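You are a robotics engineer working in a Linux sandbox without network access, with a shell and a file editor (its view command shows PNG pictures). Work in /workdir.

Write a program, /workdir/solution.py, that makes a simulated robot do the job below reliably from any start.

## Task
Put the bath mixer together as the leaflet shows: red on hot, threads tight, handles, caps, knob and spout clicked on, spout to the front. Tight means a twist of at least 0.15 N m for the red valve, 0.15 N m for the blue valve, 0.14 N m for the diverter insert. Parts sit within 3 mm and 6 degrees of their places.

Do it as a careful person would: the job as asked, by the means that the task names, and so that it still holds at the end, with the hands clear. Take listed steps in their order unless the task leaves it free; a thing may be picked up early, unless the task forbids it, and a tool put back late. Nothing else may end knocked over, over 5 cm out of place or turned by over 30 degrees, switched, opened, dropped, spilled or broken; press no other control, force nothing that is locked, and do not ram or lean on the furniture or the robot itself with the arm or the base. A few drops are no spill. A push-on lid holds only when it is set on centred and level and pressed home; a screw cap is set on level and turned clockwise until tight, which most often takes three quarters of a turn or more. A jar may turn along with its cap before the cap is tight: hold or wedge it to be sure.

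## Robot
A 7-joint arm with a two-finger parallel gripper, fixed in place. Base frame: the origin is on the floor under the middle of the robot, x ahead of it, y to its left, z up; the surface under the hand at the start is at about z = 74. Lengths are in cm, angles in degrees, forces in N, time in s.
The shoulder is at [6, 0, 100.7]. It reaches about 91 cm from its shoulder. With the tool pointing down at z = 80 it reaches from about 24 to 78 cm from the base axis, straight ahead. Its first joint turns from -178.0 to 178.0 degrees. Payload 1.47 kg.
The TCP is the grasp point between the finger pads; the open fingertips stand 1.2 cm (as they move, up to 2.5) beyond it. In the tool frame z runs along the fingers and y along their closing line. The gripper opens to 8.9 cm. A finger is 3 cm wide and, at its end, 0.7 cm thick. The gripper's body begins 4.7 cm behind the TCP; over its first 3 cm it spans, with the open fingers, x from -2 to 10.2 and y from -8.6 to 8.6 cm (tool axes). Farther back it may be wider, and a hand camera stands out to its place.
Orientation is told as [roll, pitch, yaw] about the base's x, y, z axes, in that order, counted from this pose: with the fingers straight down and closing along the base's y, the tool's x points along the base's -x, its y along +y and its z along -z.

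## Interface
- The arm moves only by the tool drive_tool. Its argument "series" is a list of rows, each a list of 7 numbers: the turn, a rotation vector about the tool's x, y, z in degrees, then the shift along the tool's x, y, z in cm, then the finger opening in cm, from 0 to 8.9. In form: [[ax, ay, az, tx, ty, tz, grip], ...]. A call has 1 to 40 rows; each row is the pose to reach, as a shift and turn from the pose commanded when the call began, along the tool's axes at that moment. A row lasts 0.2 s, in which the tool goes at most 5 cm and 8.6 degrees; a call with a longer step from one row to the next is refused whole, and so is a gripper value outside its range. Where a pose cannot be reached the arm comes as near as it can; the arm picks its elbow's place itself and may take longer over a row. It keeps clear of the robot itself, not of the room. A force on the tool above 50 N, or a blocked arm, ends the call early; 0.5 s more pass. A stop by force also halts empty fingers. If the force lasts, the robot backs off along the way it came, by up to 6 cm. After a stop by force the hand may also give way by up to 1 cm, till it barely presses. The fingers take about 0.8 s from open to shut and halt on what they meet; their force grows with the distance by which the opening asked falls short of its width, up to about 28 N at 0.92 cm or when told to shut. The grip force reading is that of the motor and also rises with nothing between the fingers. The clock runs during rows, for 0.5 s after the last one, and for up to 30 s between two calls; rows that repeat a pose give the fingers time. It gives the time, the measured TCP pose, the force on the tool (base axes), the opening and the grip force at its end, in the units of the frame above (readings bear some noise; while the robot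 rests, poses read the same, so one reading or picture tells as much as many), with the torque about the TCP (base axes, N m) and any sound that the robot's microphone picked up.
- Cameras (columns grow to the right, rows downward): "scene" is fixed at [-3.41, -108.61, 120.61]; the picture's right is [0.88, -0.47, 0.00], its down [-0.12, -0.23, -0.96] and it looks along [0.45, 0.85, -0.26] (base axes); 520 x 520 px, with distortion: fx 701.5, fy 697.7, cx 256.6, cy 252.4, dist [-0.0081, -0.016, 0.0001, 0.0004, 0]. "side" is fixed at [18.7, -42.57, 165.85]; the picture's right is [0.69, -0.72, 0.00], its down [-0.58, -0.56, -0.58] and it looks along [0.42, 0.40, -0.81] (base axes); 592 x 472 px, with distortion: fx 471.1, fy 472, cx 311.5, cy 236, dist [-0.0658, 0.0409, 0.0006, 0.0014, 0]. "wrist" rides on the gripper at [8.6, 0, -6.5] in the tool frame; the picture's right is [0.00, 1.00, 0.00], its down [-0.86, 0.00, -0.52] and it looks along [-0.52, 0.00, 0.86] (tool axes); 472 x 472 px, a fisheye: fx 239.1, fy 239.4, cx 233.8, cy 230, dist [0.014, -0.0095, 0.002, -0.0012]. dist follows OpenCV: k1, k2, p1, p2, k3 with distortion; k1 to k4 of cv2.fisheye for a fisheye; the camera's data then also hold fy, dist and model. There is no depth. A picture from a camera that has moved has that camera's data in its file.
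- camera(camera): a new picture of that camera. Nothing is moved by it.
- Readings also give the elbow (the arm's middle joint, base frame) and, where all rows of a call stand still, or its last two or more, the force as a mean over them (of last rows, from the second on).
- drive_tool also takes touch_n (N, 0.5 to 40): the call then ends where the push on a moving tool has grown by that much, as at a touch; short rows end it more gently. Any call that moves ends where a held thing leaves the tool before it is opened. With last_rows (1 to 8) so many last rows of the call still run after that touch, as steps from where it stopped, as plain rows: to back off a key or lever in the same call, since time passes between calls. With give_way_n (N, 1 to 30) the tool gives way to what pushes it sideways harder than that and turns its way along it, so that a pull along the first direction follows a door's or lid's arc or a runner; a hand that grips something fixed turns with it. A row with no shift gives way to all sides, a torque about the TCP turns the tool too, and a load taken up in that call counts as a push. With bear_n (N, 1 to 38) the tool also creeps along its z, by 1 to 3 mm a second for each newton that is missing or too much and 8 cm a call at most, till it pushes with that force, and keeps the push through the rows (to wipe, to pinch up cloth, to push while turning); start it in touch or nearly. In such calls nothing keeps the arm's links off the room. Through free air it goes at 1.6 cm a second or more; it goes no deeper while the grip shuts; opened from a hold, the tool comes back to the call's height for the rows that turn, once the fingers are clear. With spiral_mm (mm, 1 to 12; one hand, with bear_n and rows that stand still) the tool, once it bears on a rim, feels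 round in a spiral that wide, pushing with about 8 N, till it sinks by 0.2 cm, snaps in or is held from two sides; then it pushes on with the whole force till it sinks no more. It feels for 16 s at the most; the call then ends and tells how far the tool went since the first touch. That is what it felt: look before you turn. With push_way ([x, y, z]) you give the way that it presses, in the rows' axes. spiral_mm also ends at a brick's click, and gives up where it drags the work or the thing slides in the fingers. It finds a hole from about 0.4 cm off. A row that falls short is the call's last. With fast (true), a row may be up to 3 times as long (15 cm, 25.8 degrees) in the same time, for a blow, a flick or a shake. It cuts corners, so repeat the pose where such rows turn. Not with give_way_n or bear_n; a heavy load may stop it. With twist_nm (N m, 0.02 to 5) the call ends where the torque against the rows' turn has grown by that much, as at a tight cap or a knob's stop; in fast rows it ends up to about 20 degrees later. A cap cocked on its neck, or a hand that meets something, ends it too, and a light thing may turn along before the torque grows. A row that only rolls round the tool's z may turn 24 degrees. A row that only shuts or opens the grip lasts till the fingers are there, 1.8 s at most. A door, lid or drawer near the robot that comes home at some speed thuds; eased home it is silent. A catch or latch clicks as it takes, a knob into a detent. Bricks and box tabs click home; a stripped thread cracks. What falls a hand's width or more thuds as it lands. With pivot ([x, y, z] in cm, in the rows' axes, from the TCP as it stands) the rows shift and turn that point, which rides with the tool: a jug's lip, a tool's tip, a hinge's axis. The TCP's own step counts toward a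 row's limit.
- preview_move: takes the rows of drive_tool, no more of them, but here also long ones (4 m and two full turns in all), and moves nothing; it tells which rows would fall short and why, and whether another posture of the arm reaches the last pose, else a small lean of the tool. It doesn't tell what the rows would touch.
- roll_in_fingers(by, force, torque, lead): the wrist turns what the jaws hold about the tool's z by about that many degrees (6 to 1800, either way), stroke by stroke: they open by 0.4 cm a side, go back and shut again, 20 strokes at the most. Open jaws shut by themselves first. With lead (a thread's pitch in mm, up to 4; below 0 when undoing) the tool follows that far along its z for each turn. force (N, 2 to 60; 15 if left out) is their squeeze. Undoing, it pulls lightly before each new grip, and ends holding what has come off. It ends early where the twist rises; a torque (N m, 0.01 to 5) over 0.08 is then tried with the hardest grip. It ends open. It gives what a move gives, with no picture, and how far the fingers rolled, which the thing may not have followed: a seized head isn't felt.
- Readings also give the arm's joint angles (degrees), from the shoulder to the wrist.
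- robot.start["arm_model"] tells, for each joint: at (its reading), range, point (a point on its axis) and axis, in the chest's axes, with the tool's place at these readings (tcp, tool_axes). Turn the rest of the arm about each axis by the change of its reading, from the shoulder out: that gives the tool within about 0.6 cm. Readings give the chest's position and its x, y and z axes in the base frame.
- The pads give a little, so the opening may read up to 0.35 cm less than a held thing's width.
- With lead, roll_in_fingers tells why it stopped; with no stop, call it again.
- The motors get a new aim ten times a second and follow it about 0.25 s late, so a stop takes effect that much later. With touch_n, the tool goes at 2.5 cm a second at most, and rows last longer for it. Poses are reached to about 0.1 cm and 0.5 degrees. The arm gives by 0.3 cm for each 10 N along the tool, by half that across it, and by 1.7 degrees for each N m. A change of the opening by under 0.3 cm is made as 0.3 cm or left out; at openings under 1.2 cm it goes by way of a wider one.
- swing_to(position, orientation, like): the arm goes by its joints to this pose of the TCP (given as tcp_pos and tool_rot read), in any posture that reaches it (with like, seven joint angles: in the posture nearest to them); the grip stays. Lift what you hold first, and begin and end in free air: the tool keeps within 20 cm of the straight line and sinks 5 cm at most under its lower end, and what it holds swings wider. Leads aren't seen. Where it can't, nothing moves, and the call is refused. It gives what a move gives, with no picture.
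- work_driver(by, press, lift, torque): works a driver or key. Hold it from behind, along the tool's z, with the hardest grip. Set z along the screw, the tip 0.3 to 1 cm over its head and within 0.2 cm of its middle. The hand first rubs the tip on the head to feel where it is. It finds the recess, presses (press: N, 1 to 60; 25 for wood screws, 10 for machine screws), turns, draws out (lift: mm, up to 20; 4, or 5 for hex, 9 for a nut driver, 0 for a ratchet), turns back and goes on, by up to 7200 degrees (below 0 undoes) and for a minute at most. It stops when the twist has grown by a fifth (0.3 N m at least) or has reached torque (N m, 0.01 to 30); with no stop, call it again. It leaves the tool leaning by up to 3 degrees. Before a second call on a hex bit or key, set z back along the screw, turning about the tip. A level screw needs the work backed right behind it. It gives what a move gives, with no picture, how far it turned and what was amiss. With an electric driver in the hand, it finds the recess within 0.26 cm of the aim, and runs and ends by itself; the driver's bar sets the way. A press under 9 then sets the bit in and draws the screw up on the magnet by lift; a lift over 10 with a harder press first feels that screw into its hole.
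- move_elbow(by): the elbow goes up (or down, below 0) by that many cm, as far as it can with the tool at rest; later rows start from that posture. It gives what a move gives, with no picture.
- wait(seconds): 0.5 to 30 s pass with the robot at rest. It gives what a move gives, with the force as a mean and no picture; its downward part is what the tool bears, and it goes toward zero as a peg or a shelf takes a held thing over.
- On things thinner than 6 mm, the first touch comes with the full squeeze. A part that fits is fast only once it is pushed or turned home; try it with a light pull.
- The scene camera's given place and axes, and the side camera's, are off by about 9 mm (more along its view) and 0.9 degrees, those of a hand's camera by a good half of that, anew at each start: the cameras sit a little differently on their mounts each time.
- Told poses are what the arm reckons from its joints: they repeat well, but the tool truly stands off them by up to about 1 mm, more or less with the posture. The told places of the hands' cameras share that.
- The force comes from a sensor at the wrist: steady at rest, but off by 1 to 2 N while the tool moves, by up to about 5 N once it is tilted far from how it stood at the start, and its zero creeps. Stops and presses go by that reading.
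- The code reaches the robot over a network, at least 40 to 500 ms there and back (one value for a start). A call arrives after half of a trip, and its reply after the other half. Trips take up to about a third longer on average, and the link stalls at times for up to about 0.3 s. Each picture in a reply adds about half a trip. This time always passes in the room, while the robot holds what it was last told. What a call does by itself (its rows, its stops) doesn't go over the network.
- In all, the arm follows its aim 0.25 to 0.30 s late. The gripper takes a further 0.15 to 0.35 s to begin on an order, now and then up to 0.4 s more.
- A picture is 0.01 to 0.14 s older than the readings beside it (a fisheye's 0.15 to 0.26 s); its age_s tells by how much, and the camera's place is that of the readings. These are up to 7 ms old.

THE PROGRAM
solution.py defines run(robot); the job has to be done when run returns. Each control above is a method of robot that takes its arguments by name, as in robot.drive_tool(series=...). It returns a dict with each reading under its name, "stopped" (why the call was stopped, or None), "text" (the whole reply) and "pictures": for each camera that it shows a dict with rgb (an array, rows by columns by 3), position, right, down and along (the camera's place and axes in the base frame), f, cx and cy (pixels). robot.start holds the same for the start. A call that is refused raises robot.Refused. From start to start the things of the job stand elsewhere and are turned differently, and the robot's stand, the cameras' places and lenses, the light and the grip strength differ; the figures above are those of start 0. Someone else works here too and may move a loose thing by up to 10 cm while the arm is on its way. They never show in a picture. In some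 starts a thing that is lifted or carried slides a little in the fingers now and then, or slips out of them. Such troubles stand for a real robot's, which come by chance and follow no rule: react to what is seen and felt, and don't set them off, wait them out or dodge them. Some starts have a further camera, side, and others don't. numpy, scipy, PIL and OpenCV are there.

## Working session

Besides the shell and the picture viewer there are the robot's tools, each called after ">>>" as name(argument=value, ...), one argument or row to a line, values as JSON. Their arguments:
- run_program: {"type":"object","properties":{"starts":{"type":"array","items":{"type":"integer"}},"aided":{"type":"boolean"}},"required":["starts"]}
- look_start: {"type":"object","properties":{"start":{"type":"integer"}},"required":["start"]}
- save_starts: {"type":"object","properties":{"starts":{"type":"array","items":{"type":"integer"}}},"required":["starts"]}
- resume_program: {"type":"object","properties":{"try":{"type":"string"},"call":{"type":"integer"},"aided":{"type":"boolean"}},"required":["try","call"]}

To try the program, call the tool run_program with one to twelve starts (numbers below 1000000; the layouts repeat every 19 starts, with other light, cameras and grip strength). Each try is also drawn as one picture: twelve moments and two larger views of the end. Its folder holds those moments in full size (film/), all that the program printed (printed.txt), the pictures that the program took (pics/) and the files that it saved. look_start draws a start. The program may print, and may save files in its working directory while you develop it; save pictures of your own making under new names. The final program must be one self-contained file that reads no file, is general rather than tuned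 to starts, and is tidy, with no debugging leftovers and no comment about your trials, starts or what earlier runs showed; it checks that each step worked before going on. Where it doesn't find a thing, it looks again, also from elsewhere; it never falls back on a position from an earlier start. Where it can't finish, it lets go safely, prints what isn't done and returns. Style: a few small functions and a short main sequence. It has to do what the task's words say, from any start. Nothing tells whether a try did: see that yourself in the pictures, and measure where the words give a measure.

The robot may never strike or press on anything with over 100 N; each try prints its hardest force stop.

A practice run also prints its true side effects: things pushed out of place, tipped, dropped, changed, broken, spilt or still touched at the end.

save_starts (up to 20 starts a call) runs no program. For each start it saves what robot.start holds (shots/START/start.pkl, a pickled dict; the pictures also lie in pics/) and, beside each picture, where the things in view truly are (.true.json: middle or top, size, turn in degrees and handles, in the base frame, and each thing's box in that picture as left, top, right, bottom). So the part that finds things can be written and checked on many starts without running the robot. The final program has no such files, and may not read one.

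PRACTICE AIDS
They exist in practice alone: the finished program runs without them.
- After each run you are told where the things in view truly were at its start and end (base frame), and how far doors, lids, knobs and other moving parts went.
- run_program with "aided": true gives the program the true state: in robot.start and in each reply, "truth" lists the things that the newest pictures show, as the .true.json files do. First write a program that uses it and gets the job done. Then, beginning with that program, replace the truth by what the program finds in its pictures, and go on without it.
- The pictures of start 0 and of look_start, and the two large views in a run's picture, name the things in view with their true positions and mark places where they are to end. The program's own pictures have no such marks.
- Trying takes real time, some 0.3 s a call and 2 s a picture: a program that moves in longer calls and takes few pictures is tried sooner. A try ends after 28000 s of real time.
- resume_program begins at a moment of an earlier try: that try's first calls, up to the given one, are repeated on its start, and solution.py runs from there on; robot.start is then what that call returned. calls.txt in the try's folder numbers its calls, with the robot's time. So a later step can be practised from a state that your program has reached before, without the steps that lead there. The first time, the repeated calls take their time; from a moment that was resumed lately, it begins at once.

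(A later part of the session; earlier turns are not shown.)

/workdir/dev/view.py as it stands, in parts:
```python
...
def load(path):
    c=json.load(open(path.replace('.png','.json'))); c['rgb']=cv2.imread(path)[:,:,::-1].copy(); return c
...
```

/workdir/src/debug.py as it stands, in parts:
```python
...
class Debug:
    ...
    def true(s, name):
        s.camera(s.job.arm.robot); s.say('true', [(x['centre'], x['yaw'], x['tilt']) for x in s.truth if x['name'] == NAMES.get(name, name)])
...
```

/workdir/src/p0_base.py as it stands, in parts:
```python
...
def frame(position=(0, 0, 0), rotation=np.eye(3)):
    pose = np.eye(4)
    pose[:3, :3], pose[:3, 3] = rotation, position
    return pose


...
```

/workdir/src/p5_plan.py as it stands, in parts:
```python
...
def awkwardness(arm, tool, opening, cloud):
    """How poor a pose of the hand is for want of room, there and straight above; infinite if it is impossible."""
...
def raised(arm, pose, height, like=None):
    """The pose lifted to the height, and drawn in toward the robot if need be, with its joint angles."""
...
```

```bash
cd /workdir/src; cat p2_see.py p3_find.py
```

```text
# ---------------------------------------------------------------- pictures

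EXPECTED = np.eye(7, 6)
EXPECTED[[RED, BLUE], [BLUE, RED]] = -2


def ramp(values, low, high):
    return np.clip((values - low) / (high - low), 0, 1)


def blur(image, sigma):
    return cv2.GaussianBlur(image, (0, 0), sigma)


def colour_layers(image):
    """How well each pixel fits each colour; the table has been scaled to (1, 1, 1)."""
    hue, saturation, value = cv2.split(cv2.cvtColor(image, cv2.COLOR_RGB2HSV))
    saturation = saturation * value / (value + 0.1)
    grey, around = ramp(saturation, .4, .25), cv2.morphologyEx(blur(value, 1), cv2.MORPH_OPEN, np.ones((45, 45)))

    def near(middle, width):
        return ramp(abs(wrap(hue - middle)), width + 8, width)

    return [near(0, 12) * ramp(saturation, .25, .45), near(220, 25) * ramp(saturation, .25, .45),
            near(42, 14) * ramp(saturation, .5, .7), near(34, 12) * ramp(saturation, .25, .4),
            ramp(value, 1.4, 1.8) * grey, ramp(value / (around + 0.1), 1.2, 1.8) * grey]


def edge_layers(image):
    """The direction of the edge at each pixel, as a vector of twice its angle whose length saturates."""
    image = blur(np.log(image + 0.3), 0.6)
    du, dv = (cv2.Sobel(image, -1, *order, scale=1 / 8) for order in ((1, 0), (0, 1)))
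    energy = (du * du + dv * dv).sum(2)
    damping = np.sqrt(energy + 1e-6) * (np.sqrt(blur(energy, 2)) + 0.05) * 1.3
    return [(dv * dv - du * du).sum(2) / damping, -2 * (du * dv).sum(2) / damping]


class View:
    """A wrist picture with its camera, turned into layers of evidence for colours and edges."""

    def __init__(self, picture, tool, opening):
        self.picture, self.tool, self.opening = picture, tool, opening
        self.told = frame(picture['position'], np.array([picture[k] for k in ('right', 'down', 'along')]).T)
        self.pose = self.told
        self.scale = np.array([picture['f'], picture['fy']], np.float32)
        self.centre = np.array([picture['cx'], picture['cy']], np.float32)

    def stretch(self, angle):
        square = angle * angle
        k = [float(k) for k in self.picture['dist']]
        return 1 + square * (k[0] + square * (k[1] + square * (k[2] + square * k[3])))

    def pixels(self, points):
        local = ((points - self.pose[:3, 3]) @ self.pose[:3, :3]).astype(np.float32)
        radius = np.hypot(local[..., 0], local[..., 1]) + np.float32(1e-9)
        angle = np.arctan2(radius, local[..., 2])
        return local[..., :2] * (angle * self.stretch(angle) / radius)[..., None] * self.scale + self.centre

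    def rays(self, pixels):
        """Directions in the camera's own axes."""
        flat = (pixels - self.centre) / self.scale
        angle = bent = np.linalg.norm(flat, axis=-1, keepdims=True)
        for _ in range(5):
            angle = bent / self.stretch(angle)
        return np.concatenate([unit(flat) * np.sin(angle), np.cos(angle)], -1)

    def develop(self, mount):
        """Applies the camera's true mounting and works out the layers."""
        self.pose = self.told @ mount
        rgb = self.picture['rgb'].astype(np.float32)
        rays = self.rays(np.dstack(np.indices(rgb.shape[:2])[::-1])[2::4, 2::4] - 0.5)
        self.clear = self.hand_depth(rays)
        down = -(rays @ self.pose[2, :3])
        table = rgb[2::4, 2::4][(self.clear > 99) & (down > min(.7, down.max() - .2))]
        table = table[np.ptp(table, axis=1) < 0.25 * table.max(1)]
        image = rgb / np.median(table[table.sum(1) <= np.percentile(table.sum(1), 70)], axis=0) / 1.05
        self.sharp = cv2.merge(colour_layers(image) + edge_layers(image))
        self.soft = blur(self.sharp, 2)
        self.depth = self.clear
        return self

    def hand_depth(self, rays):
        """For every fourth pixel, how far the camera sees before its own hand or the lens's rim is in the way."""
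        inside = np.linalg.inv(self.tool) @ self.pose
        crossings = (hand_boxes(self.opening)[:9, :, None, None] - inside[:3, 3]) / (rays @ inside[:3, :3].T + 1e-9)
        enter, leave = crossings.min(1).max(-1), crossings.max(1).min(-1)
        depth = np.where((enter < leave) & (enter > 0), enter, 999).min(0) * (rays[..., 2] > 0.52)
        return cv2.erode(depth.astype(np.float32), np.ones((3, 3)))

    def cells(self, points):
        cell = np.floor((self.pixels(points) + 0.5) / 4).astype(int)
        inside = ((cell >= 0) & (cell < self.clear.shape[::-1])).all(-1)
        return cell[..., 1] * inside, cell[..., 0] * inside

    def distance(self, points):
        return np.linalg.norm(points - self.pose[:3, 3], axis=-1)

    def shade(self, cloud):
        """Notes what the given points hide."""
        depth = np.full_like(self.clear, 999)
        np.minimum.at(depth, self.cells(cloud), self.distance(cloud) + 1.5)
        self.depth = np.minimum(self.clear, cv2.morphologyEx(depth, cv2.MORPH_OPEN, np.ones((3, 3))))

    def sees(self, points):
        return self.distance(points) < self.depth[self.cells(points)]

    def sample(self, layers, points):
        return cv2.remap(layers, self.pixels(points), None, cv2.INTER_LINEAR)


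def calibrate(views):
    """How the camera sits on its mount: the correction under which rays to matched features meet."""
    sift = cv2.SIFT_create(contrastThreshold=0.01)
    features = [sift.detectAndCompute(cv2.cvtColor(v.picture['rgb'], cv2.COLOR_RGB2GRAY), None) for v in views]
    spots = [cv2.KeyPoint_convert(keys) - 0.25 for keys, _ in features]
    pairs = []
    for i, j in itertools.combinations(range(len(views)), 2):
        for best, second in cv2.BFMatcher().knnMatch(features[i][1], features[j][1], k=2):
            a, b = spots[i][best.queryIdx], spots[j][best.trainIdx]
            if best.distance < 0.7 * second.distance and np.linalg.norm(a - b) > 5:
                pairs.append((i, j, a, b))
    first, second, a, b = map(np.array, zip(*pairs))
    a, b, told = views[0].rays(a), views[0].rays(b), np.array([v.told for v in views])

    def misses(x):
        poses = told @ frame(x[:3], turn(x[3:]))
        one, two = np.einsum('nij,nj->ni', poses[first, :3, :3], a), np.einsum('nij,nj->ni', poses[second, :3, :3], b)
        base = unit(poses[second, :3, 3] - poses[first, :3, 3])
        across = np.cross(base, one), np.cross(base, two)
        return (across[0] * two).sum(1) / np.linalg.norm(np.hstack(across), axis=1) * views[0].scale[0]

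    x = np.zeros(6)
    for scale in (5, 2, 1, .3):
        x = least_squares(misses, x, loss='cauchy', f_scale=scale).x
    if DEBUG: print(len(a), (abs(misses(x)) < .5).sum(), x.round(2))
    return frame(x[:3], turn(x[3:]))


def template(view, shape, pose, count):
    """Points of the shape that the view should show, and for each the weight of every layer."""
    eye = placed(np.linalg.inv(pose), view.pose[:3, 3])
    sight = unit(eye - shape.facets.mean(1))
    facing = (sight * shape.normals).sum(1)
    mirrored = (2 * facing[:, None] * shape.normals - sight) @ pose[2, :3]
    shows = (facing > 0) & (shape.colours != DARK) & ((shape.colours != CHROME) | (mirrored > 0))
    left, right = facing[shape.sides.T] > 0
    drawn = ((left != right) | (left & shape.sharp)) * (0.25 + shows[shape.sides].any(1))
    start, along = shape.edges[:, 0], shape.edges[:, 1] - shape.edges[:, 0]
    edge, share = draw_lots(drawn * np.linalg.norm(np.cross(along, unit(start - eye)), axis=1), 2 * count)
    on_edges = start[edge] + share[:, None] * along[edge]
    step = view.pixels(placed(pose, on_edges + 0.1 * unit(along[edge]))) - view.pixels(placed(pose, on_edges))
    angle = 2 * np.arctan2(step[:, 1], step[:, 0])
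    facet, _ = draw_lots(np.maximum(facing, 0) * (shows + 1e-3) * (1 + (shape.colours <= BLUE)) * shape.areas, count)
    points, weights = np.vstack([on_edges, shape.spots(facet)]), np.zeros((3 * count, 8), np.float32)
    bare = ~shape.hides(points, eye, facing > 0)
    weights[:-count, 6:] = np.stack([np.cos(angle), np.sin(angle)], 1) / (1 + bare[:-count].sum())
    weights[-count:, :6] = EXPECTED[shape.colours[facet]] * 0.5 / (1 + bare[-count:].sum())
    seen = bare & view.sees(placed(pose, points))
    return points[seen], weights[seen], seen.sum() / (1 + bare.sum())


def scorer(views, shape, pose, count):
    """A function that rates poses near the given one, from about 0 (nothing there) to about 1 (a perfect match)."""
    middle = placed(pose, shape.middle)
    near = sorted(views, key=lambda v: v.distance(middle) + 99 * (not v.sees(middle + Z)))[:5]
    parts = [(v, min(1, 25 / v.distance(middle)) ** 2, *template(v, shape, pose, count)) for v in near]
    total = 0.2 + sum(worth * share for _, worth, _, _, share in parts)

    def rate(poses, soft=False):
        score = np.zeros(len(poses))
        for view, worth, points, weights, share in parts:
            if share:
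                spots = points @ poses[:, :3, :3].transpose(0, 2, 1) + poses[:, None, :3, 3]
                values = view.sample(view.soft if soft else view.sharp, spots)
                score += worth * values.reshape(len(poses), -1) @ weights.ravel()
        return score / total
    return rate


def nudged(pose, pivot, steps):
    """The pose shifted and turned about the pivot by each row of (x, y, z, turn vector)."""
    moves = np.tile(np.eye(4), (len(steps), 1, 1))
    moves[:, :3, :3] = turn(steps[:, 3:])
    moves[:, :3, 3] = steps[:, :3] + pivot - moves[:, :3, :3] @ pivot
    return moves @ pose


def fit(views, shape, pose, freedom, rough=False):
    """Improves a pose within about the freedom (x, y, z, turn vector). Returns its score and the pose."""
    rate, pivot = scorer(views, shape, pose, 25 if rough else 80), placed(pose, shape.middle)
    chance, free = np.random.default_rng(0), np.count_nonzero(freedom)
    best = np.zeros((1, 6))
    for spread in np.geomspace(1, 0.2 if rough else 0.06, free + (0 if rough else 4)):
        steps = np.vstack([best, np.resize(best, (25 * free, 6)) + spread * chance.normal(0, freedom, (25 * free, 6))])
        scores = rate(nudged(pose, pivot, steps), rough)
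        best = steps[np.argsort(-scores)[:4]]
    return scores.max(), nudged(pose, pivot, best)[0]


# ---------------------------------------------------------------- finding things

FLOOR = np.stack(np.meshgrid(np.arange(28, 95, .5), np.arange(-60, 60, .5), [TABLE], indexing='ij'), -1)[:, :, 0]


def hints(views, colour, height, radius, count, taken=()):
    """Places at a height over the table where the views agree on a colour (for chrome: on edges)."""
    points, total, worth = FLOOR + height * Z, 0, 0.1
    for view in views:
        layer = blur(np.hypot(view.sharp[..., 6], view.sharp[..., 7]), 1) if colour == CHROME else view.soft[..., colour]
        weight = view.sees(points) * np.minimum(1, 25 / view.distance(points)) ** 3
        total, worth = total + weight * view.sample(np.ascontiguousarray(layer), points), worth + weight
    free = np.ones(points.shape[:2], np.uint8)
    for cloud in taken:
        cell = np.round((cloud - FLOOR[0, 0])[cloud[:, 2] < TABLE + 3.5, :2] * 2).astype(int)
        free[tuple(np.clip(cell, 0, np.array(free.shape) - 1).T)] = 0
    strength = blur(total / worth * cv2.erode(free, np.ones((3, 3))), radius * 2)
    peaks = (strength == cv2.dilate(strength, np.ones((7, 7)))) & (strength > 0.01)
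    return FLOOR[peaks][np.argsort(-strength[peaks])[:count]]


def resting(shape, spot, yaw, tilt=0):
    """The pose of a shape that rests on the spot."""
    pose = spun(yaw) @ spun(tilt, Y)
    middle, lowest = placed(pose, shape.middle), placed(pose, shape.cloud)[:, 2].min()
    return shifted(pose, spot - [middle[0], middle[1], lowest])


def best_of(fits, count):
    """The best (score, pose) pairs, leaving out near copies."""
    kept = []
    for score, pose in sorted(fits, key=lambda found: -found[0]):
        if len(kept) < count and not any(apart(pose, other) < 0.8 for _, other in kept):
            kept.append((score, pose))
    return kept


def search(views, shape, starts, reach, swing):
    """The best fits on a level support within reach of the given poses."""
    grid = np.arange(-reach, reach + 0.1, max(0.4, reach / 20))
    steps, fits = np.array([(x, y, 0, 0, 0, 0) for x in grid for y in grid]), []
    for start in starts:
        poses = nudged(start, np.zeros(3), steps)
        scores = scorer(views, shape, start, 25)(poses, soft=True)
        fits.append((scores.max(), poses[scores.argmax()]))
    fits = [fit(views, shape, pose, [.5, .5, 0, 0, 0, swing], rough=True) for _, pose in best_of(fits, 10)]
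    return [fit(views, shape, pose, [.25, .25, 0, 0, 0, swing / 3]) for _, pose in best_of(fits, 5)]


def overlap(shape, pose, taken):
    """The share of the shape's outline that lies on things already found."""
    if taken is None:
        return 0
    return np.mean(taken.query(placed(pose, shape.cloud[::7]), distance_upper_bound=.4)[0] < .4)


def find(views, name, known):
    """Looks for a thing among those already known. Returns (score, pose)."""
    thing, shape = THINGS[name], SHAPES[name]
    taken = [placed(pose, SHAPES[other].cloud) for other, pose in known.items()]
    if name == 'mixer':
        starts = [resting(shape, spot, yaw) for spot in hints(views, WOOD, 2.2, 4, 3) for yaw in (-6, 0, 6)]
        found = search(views, shape, starts, 10, 3)
    elif name == 'leaflet':
        found = search(views, shape, [frame((82, 0, TABLE)) @ spun(yaw) for yaw in range(-25, 26, 5)], 20, 3)
    elif name == 'spout':
        found = search(views, shape, [known['spout holder'] @ frame((3.8, 0, 1))], .4, 3)
    else:
        size = np.ptp(shape.cloud, axis=0)
        spots = hints(views, thing.colour, size[2] * .7 if thing.tilt == 0 else 1.2, min(size[:2]) / 3,
                      10 if thing.colour == CHROME else 5, taken)
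        yaws = range(0, 360 if thing.tilt else max(thing.repeat, 1), 12 if thing.colour == WOOD else 30)
        starts = [resting(shape, spot, yaw, thing.tilt) for spot in spots for yaw in yaws]
        found = search(views, shape, starts, 4 if thing.colour == WOOD else 1.6, 8 * (len(yaws) > 1))
    tree = cKDTree(np.vstack(taken)) if taken else None
    return max(((score - overlap(shape, pose, tree), pose) for score, pose in found), key=lambda f: f[0], default=(0, None))


def find_all(views, known):
    """Adds the poses of all things that the views show to the known ones."""
    known = dict(known)
    for name in THINGS:
        if name not in known:
            score, pose = find(views, name, known)
            if DEBUG: DEBUG.found(name, score, pose)
            if score > 0.25:
                known[name] = pose
        if name in ('mixer', 'spout'):
            for view in views:
                view.shade(np.vstack([placed(pose, SHAPES[other].cloud) for other, pose in known.items()]))
    return known
```

```bash
cd /workdir/src; cat p4_arm.py p5_plan.py
```

```text
# ---------------------------------------------------------------- the arm

LEVEL = np.diag([-1.0, 1.0, -1.0])


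def pointing(yaw, lean=0):
    """A tool that points down with its camera toward the yaw, the fingers leaning toward the camera's side."""
    return spun(yaw) @ spun(-lean, Y) @ spun(180, X)


def outward(position):
    return bearing(position - 6 * X)


class Setback(Exception):
    """A step did not work."""


class Arm:
    def __init__(self, robot):
        self.robot, self.model, self.asked, self.held = robot, robot.start['arm_model'], 8.9, 0
        self.chest = frame(robot.start['chest position'], np.array(robot.start['chest axes']).T)
        self.note(robot.start)

    def note(self, reply):
        rotation = Rotation.from_euler('xyz', reply['tool_rot'], degrees=True).as_matrix() @ LEVEL
        self.pose, self.joints = frame(reply['tcp_pos'], rotation), np.array(reply['joint angles'])
        self.opening, self.stopped = reply['opening'], reply['stopped'] or ''
        self.heard = str(reply.get('heard', ''))
        if DEBUG: DEBUG.note(reply)
        if self.held and (self.opening < self.held - 0.6 or 'left the' in self.stopped):
            self.held = 0
            raise Setback('it slipped out of the fingers')
        return reply

    def forward(self, joints):
        """The tool's pose at these joint angles, with a point and the direction of each joint's axis."""
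        pose, points, axes = self.chest, [], []
        turns = turn(np.array(self.model['axis']) * (joints - self.model['at'])[:, None])
        for point, axis, rotation in zip(np.array(self.model['point']), self.model['axis'], turns):
            points.append(placed(pose, point))
            axes.append(pose[:3, :3] @ axis)
            pose = pose @ frame(point - rotation @ point, rotation)
        return pose @ frame(self.model['tcp'], np.array(self.model['tool_axes']).T), np.array(points), np.array(axes)

    def posture(self, goal, like=None):
        """Joint angles that reach the goal with room to spare and the elbow up, or None."""
        swivel = outward(placed(goal, -25 * Z))
        joints = np.array([swivel, 15, 0, 100, 0, 60, wrap(swivel - bearing(goal[:3, 1]) - 90)] if like is None else like)
        low, high = np.array(self.model['range']).T
        for _ in range(40):
            pose, points, axes = self.forward(joints)
            error = np.r_[(goal - pose)[:3, 3] / 30, np.radians(turn_vector(goal[:3, :3] @ pose[:3, :3].T))]
            if np.linalg.norm(error) < 2e-3:
                joints[6] = wrap(joints[6])
                roomy = like is not None or ((joints > low + 8) & (joints < high - 8)).all()
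                return joints if roomy and joints[3] > 40 else None
            slopes = np.vstack([np.cross(axes, pose[:3, 3] - points).T / 30, axes.T]) * [1, 1, 0, 1, 1, 1, 1]
            change = slopes.T @ np.linalg.solve(slopes @ slopes.T + 1e-3 * np.eye(6), error)
            joints = joints + np.clip(np.degrees(change), -20, 20)
        return None

    def swing(self, goal, joints):
        angles = Rotation.from_matrix(goal[:3, :3] @ LEVEL).as_euler('xyz', degrees=True)
        self.note(self.robot.swing_to(position=goal[:3, 3].tolist(), orientation=angles.tolist(), like=joints.tolist()))
        if apart(self.pose, goal) > 1:
            raise Setback('the arm was stopped on its way')

    def drive(self, rows, **options):
        return self.note(self.robot.drive_tool(series=[[*map(float, row), self.asked] for row in rows], **options))

    def go(self, goal, step=3.0, **options):
        """Moves in a straight line. Tells whether the tool got there."""
        change = np.linalg.inv(self.pose) @ goal
        move = np.r_[turn_vector(change[:3, :3]), change[:3, 3]]
        count = int(min(39, 1 + max(np.linalg.norm(move[:3]) / 8, np.linalg.norm(move[3:]) / step)))
        self.drive(np.minimum(np.arange(1, count + 2) / count, 1)[:, None] * move, **options)
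        return apart(self.pose, goal) < 0.2

    def feel(self, goal, force=4, step=0.5):
        """Moves gently until it gets there (True) or has been stopped twice at the same place (False)."""
        for _ in range(5):
            before = self.pose
            if self.go(goal, step, touch_n=force):
                return True
            if apart(self.pose, before) < 0.12:
                break
        return False

    def jaws(self, opening):
        self.asked, self.held = float(np.clip(opening, 0, 8.9)), 0
        self.drive(np.zeros((2, 6)))

    def view(self):
        view = View(self.robot.camera(camera='wrist')['pictures']['wrist'], self.pose, self.opening)
        if DEBUG: DEBUG.view(view)
        return view


# ---------------------------------------------------------------- planning grips and ways

CORNERS = np.array(list(itertools.product((0, 1), repeat=3)))
PAD = np.array([(x, 0, -depth) for x in np.arange(-1.3, 1.35, .1) for depth in np.arange(.2, 2.5, .1)])


def clearance(tool, boxes, cloud):
    """The least distance, up to 3 cm, from boxes on the tool to the cloud and (but for the fingers) to the table."""
    local = (cloud - tool[:3, 3]) @ tool[:3, :3]
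    local = local[((local > boxes.min((0, 1)) - 3) & (local < boxes.max((0, 1)) + 3)).all(1)]
    outside = np.maximum(np.maximum(boxes[:, :1] - local, local - boxes[:, 1:]), 0)
    lowest = placed(tool, boxes[4:, CORNERS, [0, 1, 2]])[..., 2].min() - TABLE
    return min(np.sqrt((outside ** 2).sum(-1).min(initial=9)), lowest - 0.5)


def awkwardness(arm, tool, opening, cloud):
    """How poor a pose of the hand is for want of room, there and straight above; infinite if it is impossible."""
    joints = arm.posture(tool)
    if joints is None or arm.posture(shifted(tool, 6 * Z)) is None:
        return np.inf
    gap = min(clearance(shifted(tool, rise * Z), hand_boxes(opening), cloud) for rise in (0, 2, 5))
    return np.inf if gap < 0.15 else 5 * max(0, 1 - gap) ** 2 + (joints[6] / 200) ** 2


def grips(thing, pose, leans, low):
    """Ways to hold a thing that lies at the pose, best first: (cost, the tool's pose in the thing's frame)."""
    tip, reach = finger_reach(thing.width), thing.width / 2 + 1.5
    tips = np.array([(x, y, tip) for x in (-1.5, 1.5) for y in (-reach, reach)])
    floor, found = placed(pose, thing.shape.cloud)[:, 2].min(), []
    for (one, other, spins), lean in itertools.product(thing.holds, leans):
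        for spin in spins:
            axes = pointing(spin, lean)[:3, :3]
            slant, roll = np.degrees([np.arccos(np.clip(-pose[2, :3] @ axes[:, 2], -1, 1)),
                                      np.arcsin(min(1, abs(pose[2, :3] @ axes[:, 1])))])
            if slant > 52 or roll > 52:
                continue
            half = (1.2 * heading(spin) if thing.repeat == 90 else (other - one) / 2) @ axes
            margin = np.minimum(-PAD[:, 2] - abs(half[2]), 1.5 - abs(PAD[:, 0]) - abs(half[0]))
            places = (one + other) / 2 - (PAD + tip * Z) @ axes.T
            ends = places[:, None] + tips @ axes.T
            fits = (placed(pose, ends)[..., 2].min(1) > floor + 0.2) & (ends[..., 2].min(1) > low) & (margin > 0.05)
            costs = 2 * (1 - np.minimum(margin, 1)) ** 2 + 0.1 * abs(PAD[:, 0]) + 0.1 * abs(PAD[:, 2] + 1.1)
            if fits.any():
                best = np.argmin(np.where(fits, costs, np.inf))
                found.append((costs[best] + (slant / 45) ** 2 + roll / 20, frame(places[best], axes)))
    return sorted(found, key=lambda grip: grip[0])


def plan(arm, thing, pose, goals, cloud, goal_cloud, leans, low):
    """The best way to take a thing and set it down at one of the goals: (cost, grip, opening, goal)."""
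    best = (np.inf, None, None, None)
    for cost, grip in grips(thing, pose, leans, low):
        if cost >= best[0]:
            break
        cost, opening = min((cost + extra + awkwardness(arm, pose @ grip, thing.width + play, cloud), thing.width + play)
                            for play, extra in ((1.6, 0), (0.9, 0.4)))
        options = [(((goal @ grip)[2, 2] + 1) * 3 + extra, goal) for extra, goal in goals]
        for extra, goal in sorted(options, key=lambda option: option[0]):
            if cost + extra < best[0]:
                total = cost + extra + awkwardness(arm, goal @ grip, thing.width + 1.2, goal_cloud)
                best = (total, grip, opening, goal) if total < best[0] else best
    return best


def raised(arm, pose, height, like=None):
    """The pose lifted to the height, and drawn in toward the robot if need be, with its joint angles."""
    for inward in (0, 2, 4, 7, 11):
        lifted = shifted(pose, max(0, height - pose[2, 3]) * Z - inward * heading(outward(pose[:3, 3])))
        joints = arm.posture(lifted, like)
        if joints is not None:
            return lifted, joints
    raise Setback('a place is out of reach')


def travel(arm, goal, cloud, load=()):
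    """Takes the hand, and the boxes of its load, to the goal over everything in the cloud."""
    boxes = np.array([*hand_boxes(arm.opening), *load])
    for height in range(81, 110, 3):
        (start, first), (end, last) = raised(arm, arm.pose, height, arm.joints), raised(arm, goal, height)
        if all(clearance(arm.forward(joints)[0], boxes, cloud) > 1.8 for joints in np.linspace(first, last, 25)):
            break
    if apart(start, arm.pose) > 0.5:
        arm.go(start)
    arm.swing(end, last)
    if apart(end, goal) > 0.5:
        arm.go(goal)
```

```bash
cd /workdir/src; cat p6_job.py debug.py; cat ../dev/ov.py ../dev/t6.py
```

```text
# ---------------------------------------------------------------- the job

LOOKOUTS = [(46, -28, 10, 25), (67, -33, -15, 25), (72, -11, 20, 30), (48, 0, -25, 15), (72, 11, -20, 30),
            (66, 33, 15, 25), (46, 28, -10, 25)]


class Job:
    def __init__(self, robot):
        self.arm, self.known, self.done, self.mount = Arm(robot), {}, ['mixer'], np.eye(4)

    def cloud(self, *without):
        clouds = [placed(pose, SHAPES[name].cloud) for name, pose in self.known.items() if name not in without]
        return np.vstack([np.zeros((0, 3)), *clouds])

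    def look_from(self, goal):
        travel(self.arm, goal, self.cloud())
        self.arm.note(self.arm.robot.wait(seconds=0.5))
        return self.arm.view()

    def tour(self):
        order = LOOKOUTS[::-1] if self.arm.pose[1, 3] > 0 else LOOKOUTS
        return [self.look_from(frame((x, y, 97)) @ pointing(outward(np.array([x, y, 0])) + yaw, lean))
                for x, y, yaw, lean in order]

    def get_bearings(self):
        views = self.tour()
        self.mount = calibrate(views)
        mixer = find([view.develop(self.mount) for view in views], 'mixer', {})[1]
        close = [self.look_from(mixer @ frame(20 * Z) @ pointing(yaw)) for yaw in (120, 0, -120)]
        self.mount = calibrate(views + close)
        views = [view.develop(self.mount) for view in views + close]
        mixer = fit(close, SHAPES['mixer'], mixer, [.3, .3, 0, 0, 0, 1])[1]
        if DEBUG: DEBUG.say('mixer', mixer[:3, 3], bearing(mixer[:3, 0]), 'mount', self.mount[:3, 3], turn_vector(self.mount[:3, :3]))
        self.known = find_all(views, {'mixer': mixer})

    def survey(self):
        self.arm.jaws(8.9)
        views = [view.develop(self.mount) for view in self.tour()]
        self.known = find_all(views, {name: self.known[name] for name in self.done})

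    def seat_of(self, name, height=0):
        return self.known['mixer'] @ frame(THINGS[name].seat + height * Z)

    def spot(self, name):
        """Corrects a thing's pose by a picture from where the hand is."""
        view, thing = self.arm.view().develop(self.mount), THINGS[name]
        swing = 3 * (thing.repeat > 0 or self.known[name][2, 2] ** 2 < 0.9)
        score, pose = fit([view], thing.shape, self.known[name], [.25, .25, 0, 0, 0, swing])
        if DEBUG: DEBUG.spotted(name, score, pose, self.known[name])
        if score < 0.25 or apart(pose, self.known[name]) > 0.8:
            raise Setback('it is not where it was seen')
        self.known[name] = pose

    def pick(self, name, grip, opening):
        """Takes a thing. Returns its pose in the tool's frame."""
        arm, thing = self.arm, THINGS[name]
        arm.jaws(opening)
        travel(arm, shifted(self.known[name] @ grip, 6 * Z), self.cloud())
        self.spot(name)
        arm.go(shifted(self.known[name] @ grip, 4 * Z))
        if not arm.feel(self.known[name] @ grip):
            raise Setback('something is in the way of the fingers')
        self.spot(name)
        arm.jaws(0)
        if abs(arm.opening - thing.width) > 0.45:
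            raise Setback('the fingers did not get it')
        arm.held = arm.opening
        shift = np.linalg.inv(arm.pose)[:3, :3] @ (self.known.pop(name) @ grip - arm.pose)[:3, 3]
        hold = shifted(np.linalg.inv(grip), shift * [1, 0, 1])
        if DEBUG: DEBUG.hold(name, hold, 'gripped')
        arm.go(shifted(arm.pose, 4 * Z), step=1.5)
        if DEBUG: DEBUG.hold(name, hold, 'lifted')
        return hold

    def set_on(self, name, hold, goal):
        """Brings the held part to its goal on the mixer and lets go."""
        arm, thing = self.arm, THINGS[name]
        tool, cloud = goal @ np.linalg.inv(hold), placed(hold, thing.shape.cloud)
        above = shifted(tool, (thing.entry - thing.start + 1.2) * Z)
        travel(arm, shifted(above, Z), self.cloud(), [(cloud.min(0), cloud.max(0))])
        arm.go(above)
        if DEBUG: DEBUG.hold(name, hold, 'above')
        arm.feel(shifted(tool, -0.4 * Z))
        if DEBUG: DEBUG.hold(name, hold, 'touched', goal)
        if arm.pose[2, 3] > tool[2, 3] + 0.25:
            arm.drive(np.zeros((3, 6)), bear_n=12, spiral_mm=4, push_way=(-arm.pose[2, :3]).tolist())
            if DEBUG: DEBUG.hold(name, hold, 'spiralled', goal)
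        arm.jaws(thing.width + 1.2)
        arm.go(shifted(arm.pose, 4 * Z), step=1.5)
        self.known[name] = goal

    def screw(self, name):
        arm, thing = self.arm, THINGS[name]
        tool = self.seat_of(name, thing.start + thing.holds[0][0][2] - .15 + finger_reach(thing.width)) @ pointing(0)
        arm.jaws(4.2)
        travel(arm, shifted(tool, 4 * Z), self.cloud())
        if not arm.feel(tool):
            raise Setback('something is in the way of the fingers')
        for _ in range(3):
            arm.note(arm.robot.roll_in_fingers(by=1800, force=20, torque=0.3, lead=2))
            if arm.stopped:
                break
        if DEBUG: DEBUG.true(name)
        arm.jaws(4.2)
        arm.go(shifted(arm.pose, 5 * Z))

    def press(self, name, goal):
        arm = self.arm
        top = placed(goal, np.array([-2.5 * (name == 'spout'), 0, SHAPES[name].cloud[:, 2].max()]))
        tool = frame(top + finger_reach(0) * Z) @ pointing(0)
        arm.jaws(0)
        travel(arm, shifted(tool, 3 * Z), self.cloud())
        arm.feel(shifted(tool, -0.5 * Z))
        for force in (10, 16, 22, 28, 34, 40):
            arm.go(shifted(arm.pose, -4 * Z), step=0.5, touch_n=force)
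            if DEBUG: DEBUG.say('press', force, round(arm.pose[2, 3] - tool[2, 3], 2), arm.heard)
            if arm.heard:
                break
        if DEBUG: DEBUG.true(name)
        arm.go(shifted(arm.pose, 4 * Z))

    def move_aside(self, name):
        """Lays a part down again where and how it can be taken for its place."""
        thing, cloud = THINGS[name], self.cloud(name)
        spots = FLOOR[(abs(FLOOR[..., 0] - 46) < 6) & (abs(FLOOR[..., 1]) < 30)]
        spot = spots[np.argmax(np.minimum(cKDTree(cloud[:, :2]).query(spots[:, :2])[0], 10) - abs(spots[:, 1]) / 50)]
        goals = [(3 * (tilt != thing.tilt) + (tilt > 0) * abs(wrap(yaw - outward(spot) - 180)) / 45,
                  resting(thing.shape, spot, yaw, tilt)) for tilt in {thing.tilt, 90} for yaw in range(0, 360, 15)]
        cost, grip, opening, goal = plan(self.arm, thing, self.known[name], goals, cloud, cloud, range(-180, 180, 15), -9)
        if grip is None:
            raise Setback('the hand cannot get at it')
        if DEBUG: DEBUG.plan('aside', cost, self.known[name] @ grip, opening, goal @ grip)
        hold = self.pick(name, grip, opening)
        tool, load = goal @ np.linalg.inv(hold), placed(hold, thing.shape.cloud)
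        travel(self.arm, shifted(tool, 3 * Z), cloud, [(load.min(0), load.max(0))])
        self.arm.feel(shifted(tool, -0.1 * Z))
        self.arm.jaws(opening)
        self.arm.go(shifted(self.arm.pose, 5 * Z), step=1.5)
        self.known[name] = goal

    def fit_part(self, name):
        thing = THINGS[name]
        if name not in self.known:
            raise Setback('it was not found')
        seat, cloud = self.seat_of(name, thing.start), self.cloud(name)
        goals = [(0, seat @ spun(angle)) for angle in range(0, 360, thing.repeat or 15)]
        around = cloud[np.linalg.norm((cloud - seat[:3, 3])[:, :2], axis=1) > 2.8]
        for _ in range(3):
            cost, grip, opening, goal = plan(self.arm, thing, self.known[name], goals, cloud, around, range(-75, 76, 15), thing.low)
            if grip is not None:
                break
            self.move_aside(name)
        else:
            raise Setback('it cannot be taken the right way round')
        if DEBUG: DEBUG.plan('plan', cost, self.known[name] @ grip, opening, goal @ grip)
        self.set_on(name, self.pick(name, grip, opening), goal)
        if thing.tilt:
            self.screw(name)
        elif 'shroud' not in name and name != 'ring':
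            self.press(name, goal)
        self.known[name] = shifted(goal, -thing.start * Z)
        self.done.append(name)


STEPS = ['red valve', 'blue valve', 'insert', 'red shroud', 'blue shroud', 'red handle', 'blue handle',
         'red cap', 'blue cap', 'ring', 'knob', 'spout']


def run(robot):
    job = Job(robot)
    if DEBUG: DEBUG.job = job
    job.get_bearings()
    for name in STEPS:
        if DEBUG: DEBUG.say('=====', name)
        for attempt in range(4):
            try:
                if attempt:
                    job.survey()
                job.fit_part(name)
                break
            except (Setback, robot.Refused) as reason:
                print(f'{name}: {reason}')
        else:
            print(f'Not done: {name} and what follows it')
            break


import pickle, sys, os, time as _time
np.set_printoptions(precision=2, suppress=True, linewidth=200)
NAMES = {'shroud': 'chrome shroud', 'ring': 'spout ring', 'knob': 'diverter knob', 'red cap': 'red index cap', 'blue cap': 'blue index cap', 'red handle': 'red cross handle', 'blue handle': 'blue cross handle', 'insert': 'diverter insert', 'spout': 'swan spout', 'red shroud': 'chrome shroud', 'blue shroud': 'chrome shroud'}
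class Debug:
    def __init__(s):
        s.n = 0; s.calls = 0; s.t = 0; s.f = open('log.txt', 'w'); s.truth = []; s.t0 = None; s.job = None
    def say(s, *a): print('%d/%.0f' % (s.calls, s.t), *a, file=s.f, flush=True)
    def note(s, r):
        s.calls += 1; s.t = r['time']; s.last = r
        if s.t0 is None: s.t0 = s.t
        if s.calls > 1800 or s.t - s.t0 > 2600: raise SystemError('watchdog')
        st = (r['stopped'] or '')
        ex = {k: v for k, v in r.items() if k not in ('stopped', 'mean force', 'text', 'time', 'tcp_pos', 'tool_rot', 'ft_force', 'torque', 'opening', 'gripper_force', 'joint angles', 'elbow', "joints allow a turn about the tool's z of", 'chest position', 'chest axes', 'truth', 'pictures', 'arm_model', 'stops so far')}
        if ex or (st and 'as much as was asked' not in st): s.say('   reply', r['tcp_pos'], r['ft_force'], r['opening'], st[:200], ex)
        print(s.calls, s.t, r['tcp_pos'], r['tool_rot'], r['ft_force'], r['opening'], r['joint angles'], st[:60], file=open('trace.txt', 'a'))
    def camera(s, robot):
        r = robot.camera(camera='wrist'); s.truth = r.get('truth') or []; s.calls += 1
        return r
    def view(s, v, **more):
        c = dict(v.picture); c.update(tcp=s.last['tcp_pos'], rpy=s.last['tool_rot'], opening=v.opening, truth=s.truth, known=dict(s.job.known), mount=s.job.mount, done=list(s.job.done), **more)
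        pickle.dump(c, open('v%03d.pkl' % s.n, 'wb')); s.n += 1
    def err(s, name, pose):
        c = placed(pose, SHAPES[name].middle); T = [x for x in s.truth if x['name'] == NAMES.get(name, name)]
        if not T: return ''
        x = min(T, key=lambda x: np.linalg.norm(c - x['centre']))
        return 'true-est %s tilt %s yaw %s' % (x['centre'] - c, x['tilt'], x['yaw'])
    def found(s, name, score, pose):
        if pose is None: s.say('found', name, None)
        else: s.say('found', name, round(score, 2), placed(pose, SHAPES[name].middle), 'tilt %.0f' % np.degrees(np.arccos(np.clip(pose[2, 2], -1, 1))))
    def spotted(s, name, score, pose, old): s.say('spot v%d' % (s.n - 1), round(score, 2), 'moved', (pose - old)[:3, 3], s.err(name, pose))
    def hold(s, name, hold, tag, goal=None):
        a = s.job.arm; v = View(s.camera(a.robot)['pictures']['wrist'], a.pose, a.opening); s.view(v, hold=hold, name=name, tag=tag)
        s.say(tag, 'v%d' % (s.n - 1), 'o', a.opening, s.err(name, a.pose @ hold), '' if goal is None else 'from goal %s' % (a.pose @ hold - goal)[:3, 3])
    def true(s, name):
        s.camera(s.job.arm.robot); s.say('true', [(x['centre'], x['yaw'], x['tilt']) for x in s.truth if x['name'] == NAMES.get(name, name)])
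    def plan(s, tag, cost, pick, opening, put):
        f = lambda p: '%s yaw %.0f lean %.0f roll %.0f' % (p[:3, 3], bearing(p[:3, 1]) + 90, np.degrees(np.arcsin(p[2, 0])), np.degrees(np.arcsin(p[2, 1])))
        s.say(tag, round(cost, 2), f(pick), 'open', round(opening, 1), '->', f(put))
DEBUG = Debug()
import sys,glob,pickle,os,time
DEBUG=False
for f in sorted(glob.glob('/workdir/src/p[0-6]*.py')): exec(compile(open(f).read(),f,'exec'))
np.set_printoptions(precision=2, suppress=True, linewidth=170)
from view import save
DOWN=np.diag([-1.,1,-1])
def rund(d): return [pickle.load(open(f,'rb')) for f in sorted(glob.glob('/workdir/runs/'+d+'/v*.pkl'))]
def mk(c): return View(c,frame(c['tcp'],Rotation.from_euler('xyz',c['rpy'],degrees=True).as_matrix()@DOWN),c.get('opening',8.87))
def views(d,n=99):
    V=[mk(c) for c in rund(d)]; f='/tmp/mount_%s.npy'%d
    if not os.path.exists(f): np.save(f,calibrate(V[:n]))
    m=np.load(f); return [v.develop(m) for v in V]
def crop(v,name,pose,size=None,px=380,draw=True):
    sh=SHAPES[name] if isinstance(name,str) else name; t=placed(pose,sh.middle); eye=v.pose[:3,3]; d=unit(t-eye); size=size or np.linalg.norm(np.ptp(sh.cloud,axis=0))*1.05
    r=np.cross(d,Z); r=unit(r) if np.linalg.norm(r)>.2 else unit(np.cross(d,X)); dn=np.cross(d,r)
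    u=(np.arange(px)+.5)/px*size-size/2; P=t+u[None,:,None]*r+u[:,None,None]*dn; m=v.pixels(P)
    im=cv2.remap(v.picture['rgb'],m[...,0].astype(np.float32),m[...,1].astype(np.float32),cv2.INTER_CUBIC).copy()
    if draw:
        e=placed(np.linalg.inv(pose),eye); face=((e-sh.facets.mean(1))*sh.normals).sum(1)>0; l,rr=face[sh.sides.T]
        act=(l!=rr)|(l&rr&sh.sharp); E=placed(pose,sh.edges[act])-eye; E=E/np.maximum(E@d,.1)[...,None]*np.linalg.norm(t-eye)
        q=(np.stack([E@r,E@dn],-1)+size/2)/size*px-.5; ov=im.copy()
        cv2.polylines(ov,list((q*16).astype(np.int32)),False,(0,255,0),1,cv2.LINE_AA,4); im=cv2.addWeighted(im,.45,ov,.55,0)
    return im
def lying(c,yaw,name):
    p=frame(c)@spun(yaw)@spun(90,Y); return p@frame(-SHAPES[name].middle)
def truths(V):
    T={}
    for v in V:
        for x in v.picture.get('truth') or []: T[(x['name'],tuple(x['centre']))]=x
    return list(T.values())
S12=(0,1,2,4,5,6,7,8,9,10,11,12)
NAMES={'chrome shroud':'shroud','spout ring':'ring','diverter knob':'knob','red index cap':'red cap','blue index cap':'blue cap','red cross handle':'red handle','blue cross handle':'blue handle','diverter insert':'insert','swan spout':'spout'}
def kind(x): return NAMES.get(x['name'],x['name'])
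from ov import *
import ov
exec(open('/workdir/src/debug.py').read().split('class Debug')[0])
class R: start=pickle.load(open('/workdir/shots/3/start.pkl','rb'))
f = lambda p: 'yaw %.0f lean %.0f roll %.0f' % (wrap(bearing(p[:3, 1]) + 90), np.degrees(np.arcsin(p[2, 0])), np.degrees(np.arcsin(p[2, 1])))
for s in map(int,sys.argv[1:]):
    job=Job(R); job.known=pickle.load(open('/tmp/W%d.pkl'%s,'rb')); print(s)
    for name in STEPS:
        if name not in job.known: continue
        t=time.time(); thing=THINGS[name]; seat, cloud = job.seat_of(name, thing.start), job.cloud(name)
        goals = [(0, seat @ spun(angle)) for angle in range(0, 360, thing.repeat or 15)]
        around = cloud[np.linalg.norm((cloud - seat[:3, 3])[:, :2], axis=1) > 2.8]
        cost, grip, opening, goal = plan(job.arm, thing, job.known[name], goals, cloud, around, range(-75, 76, 15), thing.low)
        print('  ',name,job.known[name][:2,3],'%.1fs'%(time.time()-t),'NONE' if grip is None else '%.2f %s o%.1f -> %s'%(cost,f(job.known[name]@grip),opening,f(goal@grip)))
        job.known[name]=job.seat_of(name)
```

View /workdir/start0/pics/000_side.png

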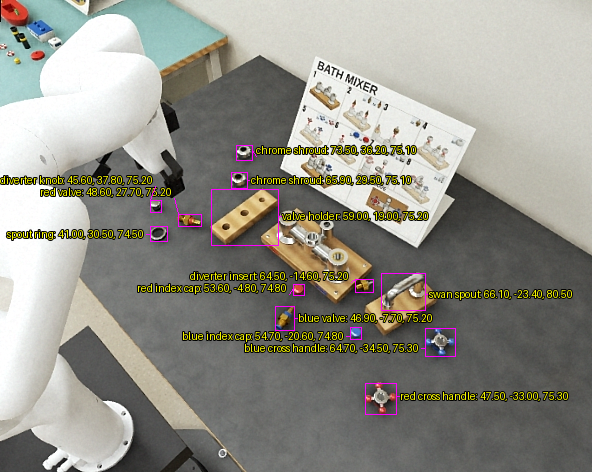

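```bash
cd /workdir; ls; ls runs | tail -30; ls /tmp/W*.pkl; python3 -c "
import json
d=json.load(open('shots/0/pics/000_side.true.json'))
print(type(d)); 
for x in (d if isinstance(d,list) else d['things']): print(x)
"
```

```text
dev
pics
runs
shots
show.py
solution.py
src
start0
002_start3
003_start3
005_start3
006_start3
007_start3
008_start3
009_start3
010_start3
011_start3
012_start3
013_start3
014_start3
015_start3
016_start0
016_start1
016_start10
016_start11
016_start12
016_start2
016_start4
016_start5
016_start6
016_start7
016_start8
016_start9
017_start24
017_start43
017_start5
017_start62
/tmp/W0.pkl
/tmp/W1.pkl
/tmp/W10.pkl
/tmp/W11.pkl
/tmp/W12.pkl
/tmp/W2.pkl
/tmp/W4.pkl
/tmp/W5.pkl
/tmp/W6.pkl
/tmp/W7.pkl
/tmp/W8.pkl
/tmp/W9.pkl
<class 'dict'>
{'name': 'chrome shroud', 'centre': [73.5, 36.2, 75.1], 'size': [4.1, 4.1, 2.2], 'yaw': 170.0, 'tilt': 0, 'foot_top_z': [74.0, 76.2], 'box': [236, 145, 252, 160]}
{'name': 'chrome shroud', 'centre': [65.9, 29.5, 75.1], 'size': [4.1, 4.1, 2.2], 'yaw': -47.0, 'tilt': 0, 'foot_top_z': [74.0, 76.2], 'box': [231, 172, 247, 188]}
{'name': 'spout ring', 'centre': [41.0, 30.5, 74.5], 'size': [3.9, 3.9, 1.0], 'yaw': -169.0, 'tilt': 0, 'foot_top_z': [74.0, 75.0], 'box': [150, 226, 167, 241]}
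{'name': 'red valve', 'centre': [48.6, 27.7, 75.2], 'size': [2.4, 2.8, 5.8], 'yaw': 149.0, 'tilt': 90, 'foot_top_z': [74.0, 76.4], 'box': [178, 214, 201, 226]}
{'name': 'blue valve', 'centre': [46.9, -7.7, 75.2], 'size': [2.4, 2.8, 5.8], 'yaw': -137.0, 'tilt': 90, 'foot_top_z': [74.0, 76.4], 'box': [275, 306, 294, 330]}
{'name': 'red cross handle', 'centre': [47.5, -33.0, 75.3], 'size': [5.9, 5.9, 2.6], 'yaw': 48.0, 'tilt': 0, 'foot_top_z': [74.0, 76.6], 'box': [365, 383, 396, 414]}
{'name': 'blue cross handle', 'centre': [64.7, -34.5, 75.3], 'size': [5.9, 5.9, 2.6], 'yaw': -135.0, 'tilt': 0, 'foot_top_z': [74.0, 76.6], 'box': [425, 328, 455, 356]}
{'name': 'red index cap', 'centre': [53.6, -4.8, 74.8], 'size': [2.3, 2.3, 1.6], 'yaw': -36.0, 'tilt': 0, 'foot_top_z': [74.0, 75.6], 'box': [293, 284, 304, 295]}
{'name': 'blue index cap', 'centre': [54.7, -20.6, 74.8], 'size': [2.3, 2.3, 1.6], 'yaw': -38.0, 'tilt': 0, 'foot_top_z': [74.0, 75.6], 'box': [350, 327, 361, 339]}
{'name': 'diverter insert', 'centre': [64.5, -14.6, 75.2], 'size': [2.5, 2.5, 4.1], 'yaw': 154.0, 'tilt': 90, 'foot_top_z': [74.0, 76.5], 'box': [355, 279, 373, 292]}
{'name': 'diverter knob', 'centre': [45.6, 37.8, 75.2], 'size': [2.4, 2.4, 2.4], 'yaw': 153.0, 'tilt': 0, 'foot_top_z': [74.0, 76.4], 'box': [150, 200, 161, 212]}
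{'name': 'swan spout', 'centre': [66.1, -23.4, 80.5], 'size': [3.3, 11.3, 11.0], 'yaw': -103.0, 'tilt': 0, 'foot_top_z': [75.0, 86.0], 'box': [381, 273, 425, 310]}
{'name': 'valve holder', 'centre': [59.0, 19.0, 75.2], 'size': [5.6, 17.0, 2.4], 'yaw': -90.0, 'tilt': 0, 'foot_top_z': [74.0, 76.4], 'box': [211, 189, 278, 245]}
```

```bash
cd /workdir/src; python3 - <<'E'
import re
s=open('p5_plan.py').read()
old=s[s.index('def plan('):s.index('def raised(')]
new='''def slant(tool):
    """How far the tool is from pointing straight down."""
    return np.degrees(np.arccos(np.clip(-tool[2, 2], -1, 1)))


def plan(arm, thing, pose, goals, cloud, goal_cloud, leans, low):
    """The best way to take a thing and set it down at one of the goals: (cost, grip, opening, goal)."""
    best, rated = (np.inf, None, None, None), {}
    for cost, grip in grips(thing, pose, leans, low):
        if cost >= best[0]:
            break
        cost, opening = min((cost + extra + awkwardness(arm, pose @ grip, thing.width + play, cloud), thing.width + play)
                            for play, extra in ((1.6, 0), (0.9, 0.4)))
        for extra, goal in goals:
            tool = goal @ grip
            total, key = cost + extra + strain(slant(tool)), tuple(np.round(tool * 10).ravel())
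            if total < best[0]:
                if key not in rated:
                    rated[key] = awkwardness(arm, tool, thing.width + 1.2, goal_cloud)
                best = min(best, (total + rated[key], grip, opening, goal), key=lambda option: option[0])
    return best


'''
s=s.replace(old,new)
s=s.replace("found.append((costs[best] + (slant / 45) ** 2 + roll / 20, frame(places[best], axes)))","found.append((costs[best] + strain(slant) + roll / 20, frame(places[best], axes)))")
s=s.replace('''def grips(''','''def strain(angle):
    return angle / 30 + (angle / 40) ** 2


def grips(''')
s=s.replace("def slant(tool)","def tilt_of(tool)").replace("strain(slant(tool))","strain(tilt_of(tool))")
s=s.replace("cost + extra + awkwardness(arm, pose @ grip","cost + extra + awkwardness(arm, pose @ grip")
s=s.replace("        if cost >= best[0]:\n            break\n","        if cost + min(extra + strain(tilt_of(goal @ grip)) for extra, goal in goals) + min(rated.values(), default=0) * (len(rated) >= len(goals)) >= best[0]:\n            continue\n" if 0 else "        if cost >= best[0]:\n            break\n")
open('p5_plan.py','w').write(s)
E
cd ../dev; time python3 t6.py 0 1 2 5
```

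```text
0
   red valve [47.4  30.37] 0.6s 7.58 yaw -62 lean -15 roll 0 o4.2 -> yaw -0 lean 75 roll 0
   blue valve [44.14 -8.42] 0.4s 8.13 yaw -166 lean 15 roll -0 o4.2 -> yaw -165 lean -75 roll 0
   insert [ 62.59 -13.72] 0.1s NONE
   red shroud [66.02 29.48] 0.6s 0.91 yaw 30 lean 0 roll 0 o5.7 -> yaw -0 lean 0 roll 0
   blue shroud [73.61 36.22] 1.6s 2.55 yaw 30 lean 15 roll 0 o5.7 -> yaw -15 lean 15 roll 0
   red handle [ 47.5  -32.97] 0.1s 1.06 yaw 3 lean 0 roll 0 o6.3 -> yaw 45 lean 0 roll 0
   blue handle [ 64.71 -34.59] 0.1s 1.04 yaw -1 lean 0 roll 0 o6.3 -> yaw -45 lean 0 roll 0
   red cap [53.58 -4.77] 3.2s 2.75 yaw 150 lean 0 roll 0 o3.9 -> yaw -0 lean 0 roll 0
   blue cap [ 54.7  -20.55] 0.7s 1.41 yaw -60 lean 0 roll 0 o3.9 -> yaw -0 lean 0 roll 0
   ring [41.25 30.63] 2.2s 2.83 yaw 45 lean 0 roll 0 o5.5 -> yaw -30 lean 0 roll 0
   knob [45.76 37.84] 0.6s 0.01 yaw 45 lean 0 roll 0 o4.0 -> yaw -0 lean 0 roll 0
   spout [ 70.08 -24.37] 0.1s 0.00 yaw -12 lean 0 roll 0 o3.6 -> yaw -0 lean 0 roll 0
1
   red valve [76.15  2.38] 0.1s NONE
   blue valve [74.91 -6.03] 0.1s NONE
   insert [66.57  4.68] 0.7s NONE
   red shroud [45.02 18.24] 0.6s 0.91 yaw 30 lean 0 roll 0 o5.7 -> yaw 0 lean 0 roll 0
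   blue shroud [62.57 31.73] 0.5s 0.91 yaw 30 lean 0 roll 0 o5.7 -> yaw -15 lean 0 roll 0
   red handle [ 42.04 -36.55] 0.1s 1.02 yaw -38 lean 0 roll 0 o6.3 -> yaw -45 lean 0 roll 0
   blue handle [ 55.08 -42.67] 0.1s 1.00 yaw -40 lean 0 roll 0 o6.3 -> yaw -45 lean 0 roll 0
   red cap [ 44.75 -13.52] 0.5s 1.24 yaw -15 lean 0 roll 0 o3.9 -> yaw 0 lean 0 roll 0
   blue cap [ 51.27 -26.24] 0.7s 1.27 yaw -60 lean 0 roll 0 o3.9 -> yaw 0 lean 0 roll 0
   ring [76.58 17.66] 2.9s 3.11 yaw 120 lean -15 roll 0 o5.5 -> yaw -45 lean -15 roll 0
   knob [51.37 -5.8 ] 1.2s 0.07 yaw 45 lean 0 roll 0 o4.0 -> yaw -15 lean 0 roll 0
   spout [ 68.49 -29.96] 0.1s 0.03 yaw 8 lean 0 roll 0 o3.6 -> yaw 0 lean 0 roll 0
2
   red valve [ 71.73 -14.58] 0.1s NONE
   blue valve [46.32 14.86] 0.5s 7.50 yaw 88 lean -15 roll 0 o4.2 -> yaw -15 lean 75 roll 0
   insert [59.15 31.75] 0.7s NONE
   red shroud [74.35 -8.09] 0.9s 1.09 yaw 60 lean 0 roll 0 o5.7 -> yaw 0 lean 0 roll 0
   blue shroud [43.29  3.08] 0.6s 0.91 yaw 0 lean 0 roll 0 o5.7 -> yaw -15 lean 0 roll 0
   red handle [ 48.39 -39.35] 0.1s 1.02 yaw -49 lean 0 roll 0 o6.3 -> yaw -45 lean 0 roll 0
   blue handle [ 60.31 -43.38] 0.1s 1.03 yaw -73 lean 0 roll 0 o6.3 -> yaw -45 lean 0 roll 0
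   red cap [52.84 -7.95] 1.1s 1.42 yaw -90 lean 0 roll 0 o3.9 -> yaw 0 lean 0 roll 0
   blue cap [ 52.16 -13.94] 1.0s 1.29 yaw -60 lean 0 roll 0 o3.9 -> yaw 0 lean 0 roll 0
   ring [ 40.89 -16.66] 2.7s 2.81 yaw -30 lean 0 roll 0 o5.5 -> yaw -30 lean 0 roll 0
   knob [60.36 15.42] 0.7s 0.09 yaw 75 lean 0 roll 0 o4.0 -> yaw -15 lean 0 roll 0
   spout [ 50.86 -29.87] 0.1s 0.01 yaw -24 lean 0 roll 0 o3.6 -> yaw 0 lean 0 roll 0
5
   red valve [40.59 18.57] 0.6s 7.66 yaw 163 lean -15 roll 0 o4.2 -> yaw 0 lean 75 roll 0
   blue valve [61.52 28.46] 0.3s 7.60 yaw 35 lean 15 roll -0 o4.2 -> yaw 150 lean -75 roll 0
   insert [45.95  9.21] 0.7s 10.49 yaw -34 lean -15 roll 0 o4.1 -> yaw 0 lean 75 roll 0
   red shroud [39.64  4.79] 0.6s 0.91 yaw 15 lean 0 roll 0 o5.7 -> yaw 0 lean 0 roll 0
   blue shroud [66.45 45.4 ] 1.7s 2.56 yaw 30 lean 15 roll 0 o5.7 -> yaw -15 lean 15 roll 0
   red handle [ 52.26 -27.24] 0.1s 1.03 yaw -8 lean 0 roll 0 o6.3 -> yaw 45 lean 0 roll 0
   blue handle [ 69.81 -31.35] 0.1s 1.05 yaw 11 lean 0 roll 0 o6.3 -> yaw -45 lean 0 roll 0
   red cap [47.03 -1.47] 0.6s 1.24 yaw 0 lean 0 roll 0 o3.9 -> yaw 0 lean 0 roll 0
   blue cap [ 39.37 -11.12] 0.5s 1.24 yaw -15 lean 0 roll 0 o3.9 -> yaw 0 lean 0 roll 0
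   ring [72.27  7.63] 2.7s 2.83 yaw 0 lean 0 roll 0 o5.5 -> yaw -30 lean 0 roll 0
   knob [60.43 34.97] 0.7s 0.01 yaw 30 lean 0 roll 0 o4.0 -> yaw 0 lean 0 roll 0
   spout [ 69.82 -21.01] 0.1s 0.01 yaw 3 lean 0 roll 0 o3.6 -> yaw 0 lean 0 roll 0
real	0m36.084s
user	0m34.434s
sys	0m1.046s
```

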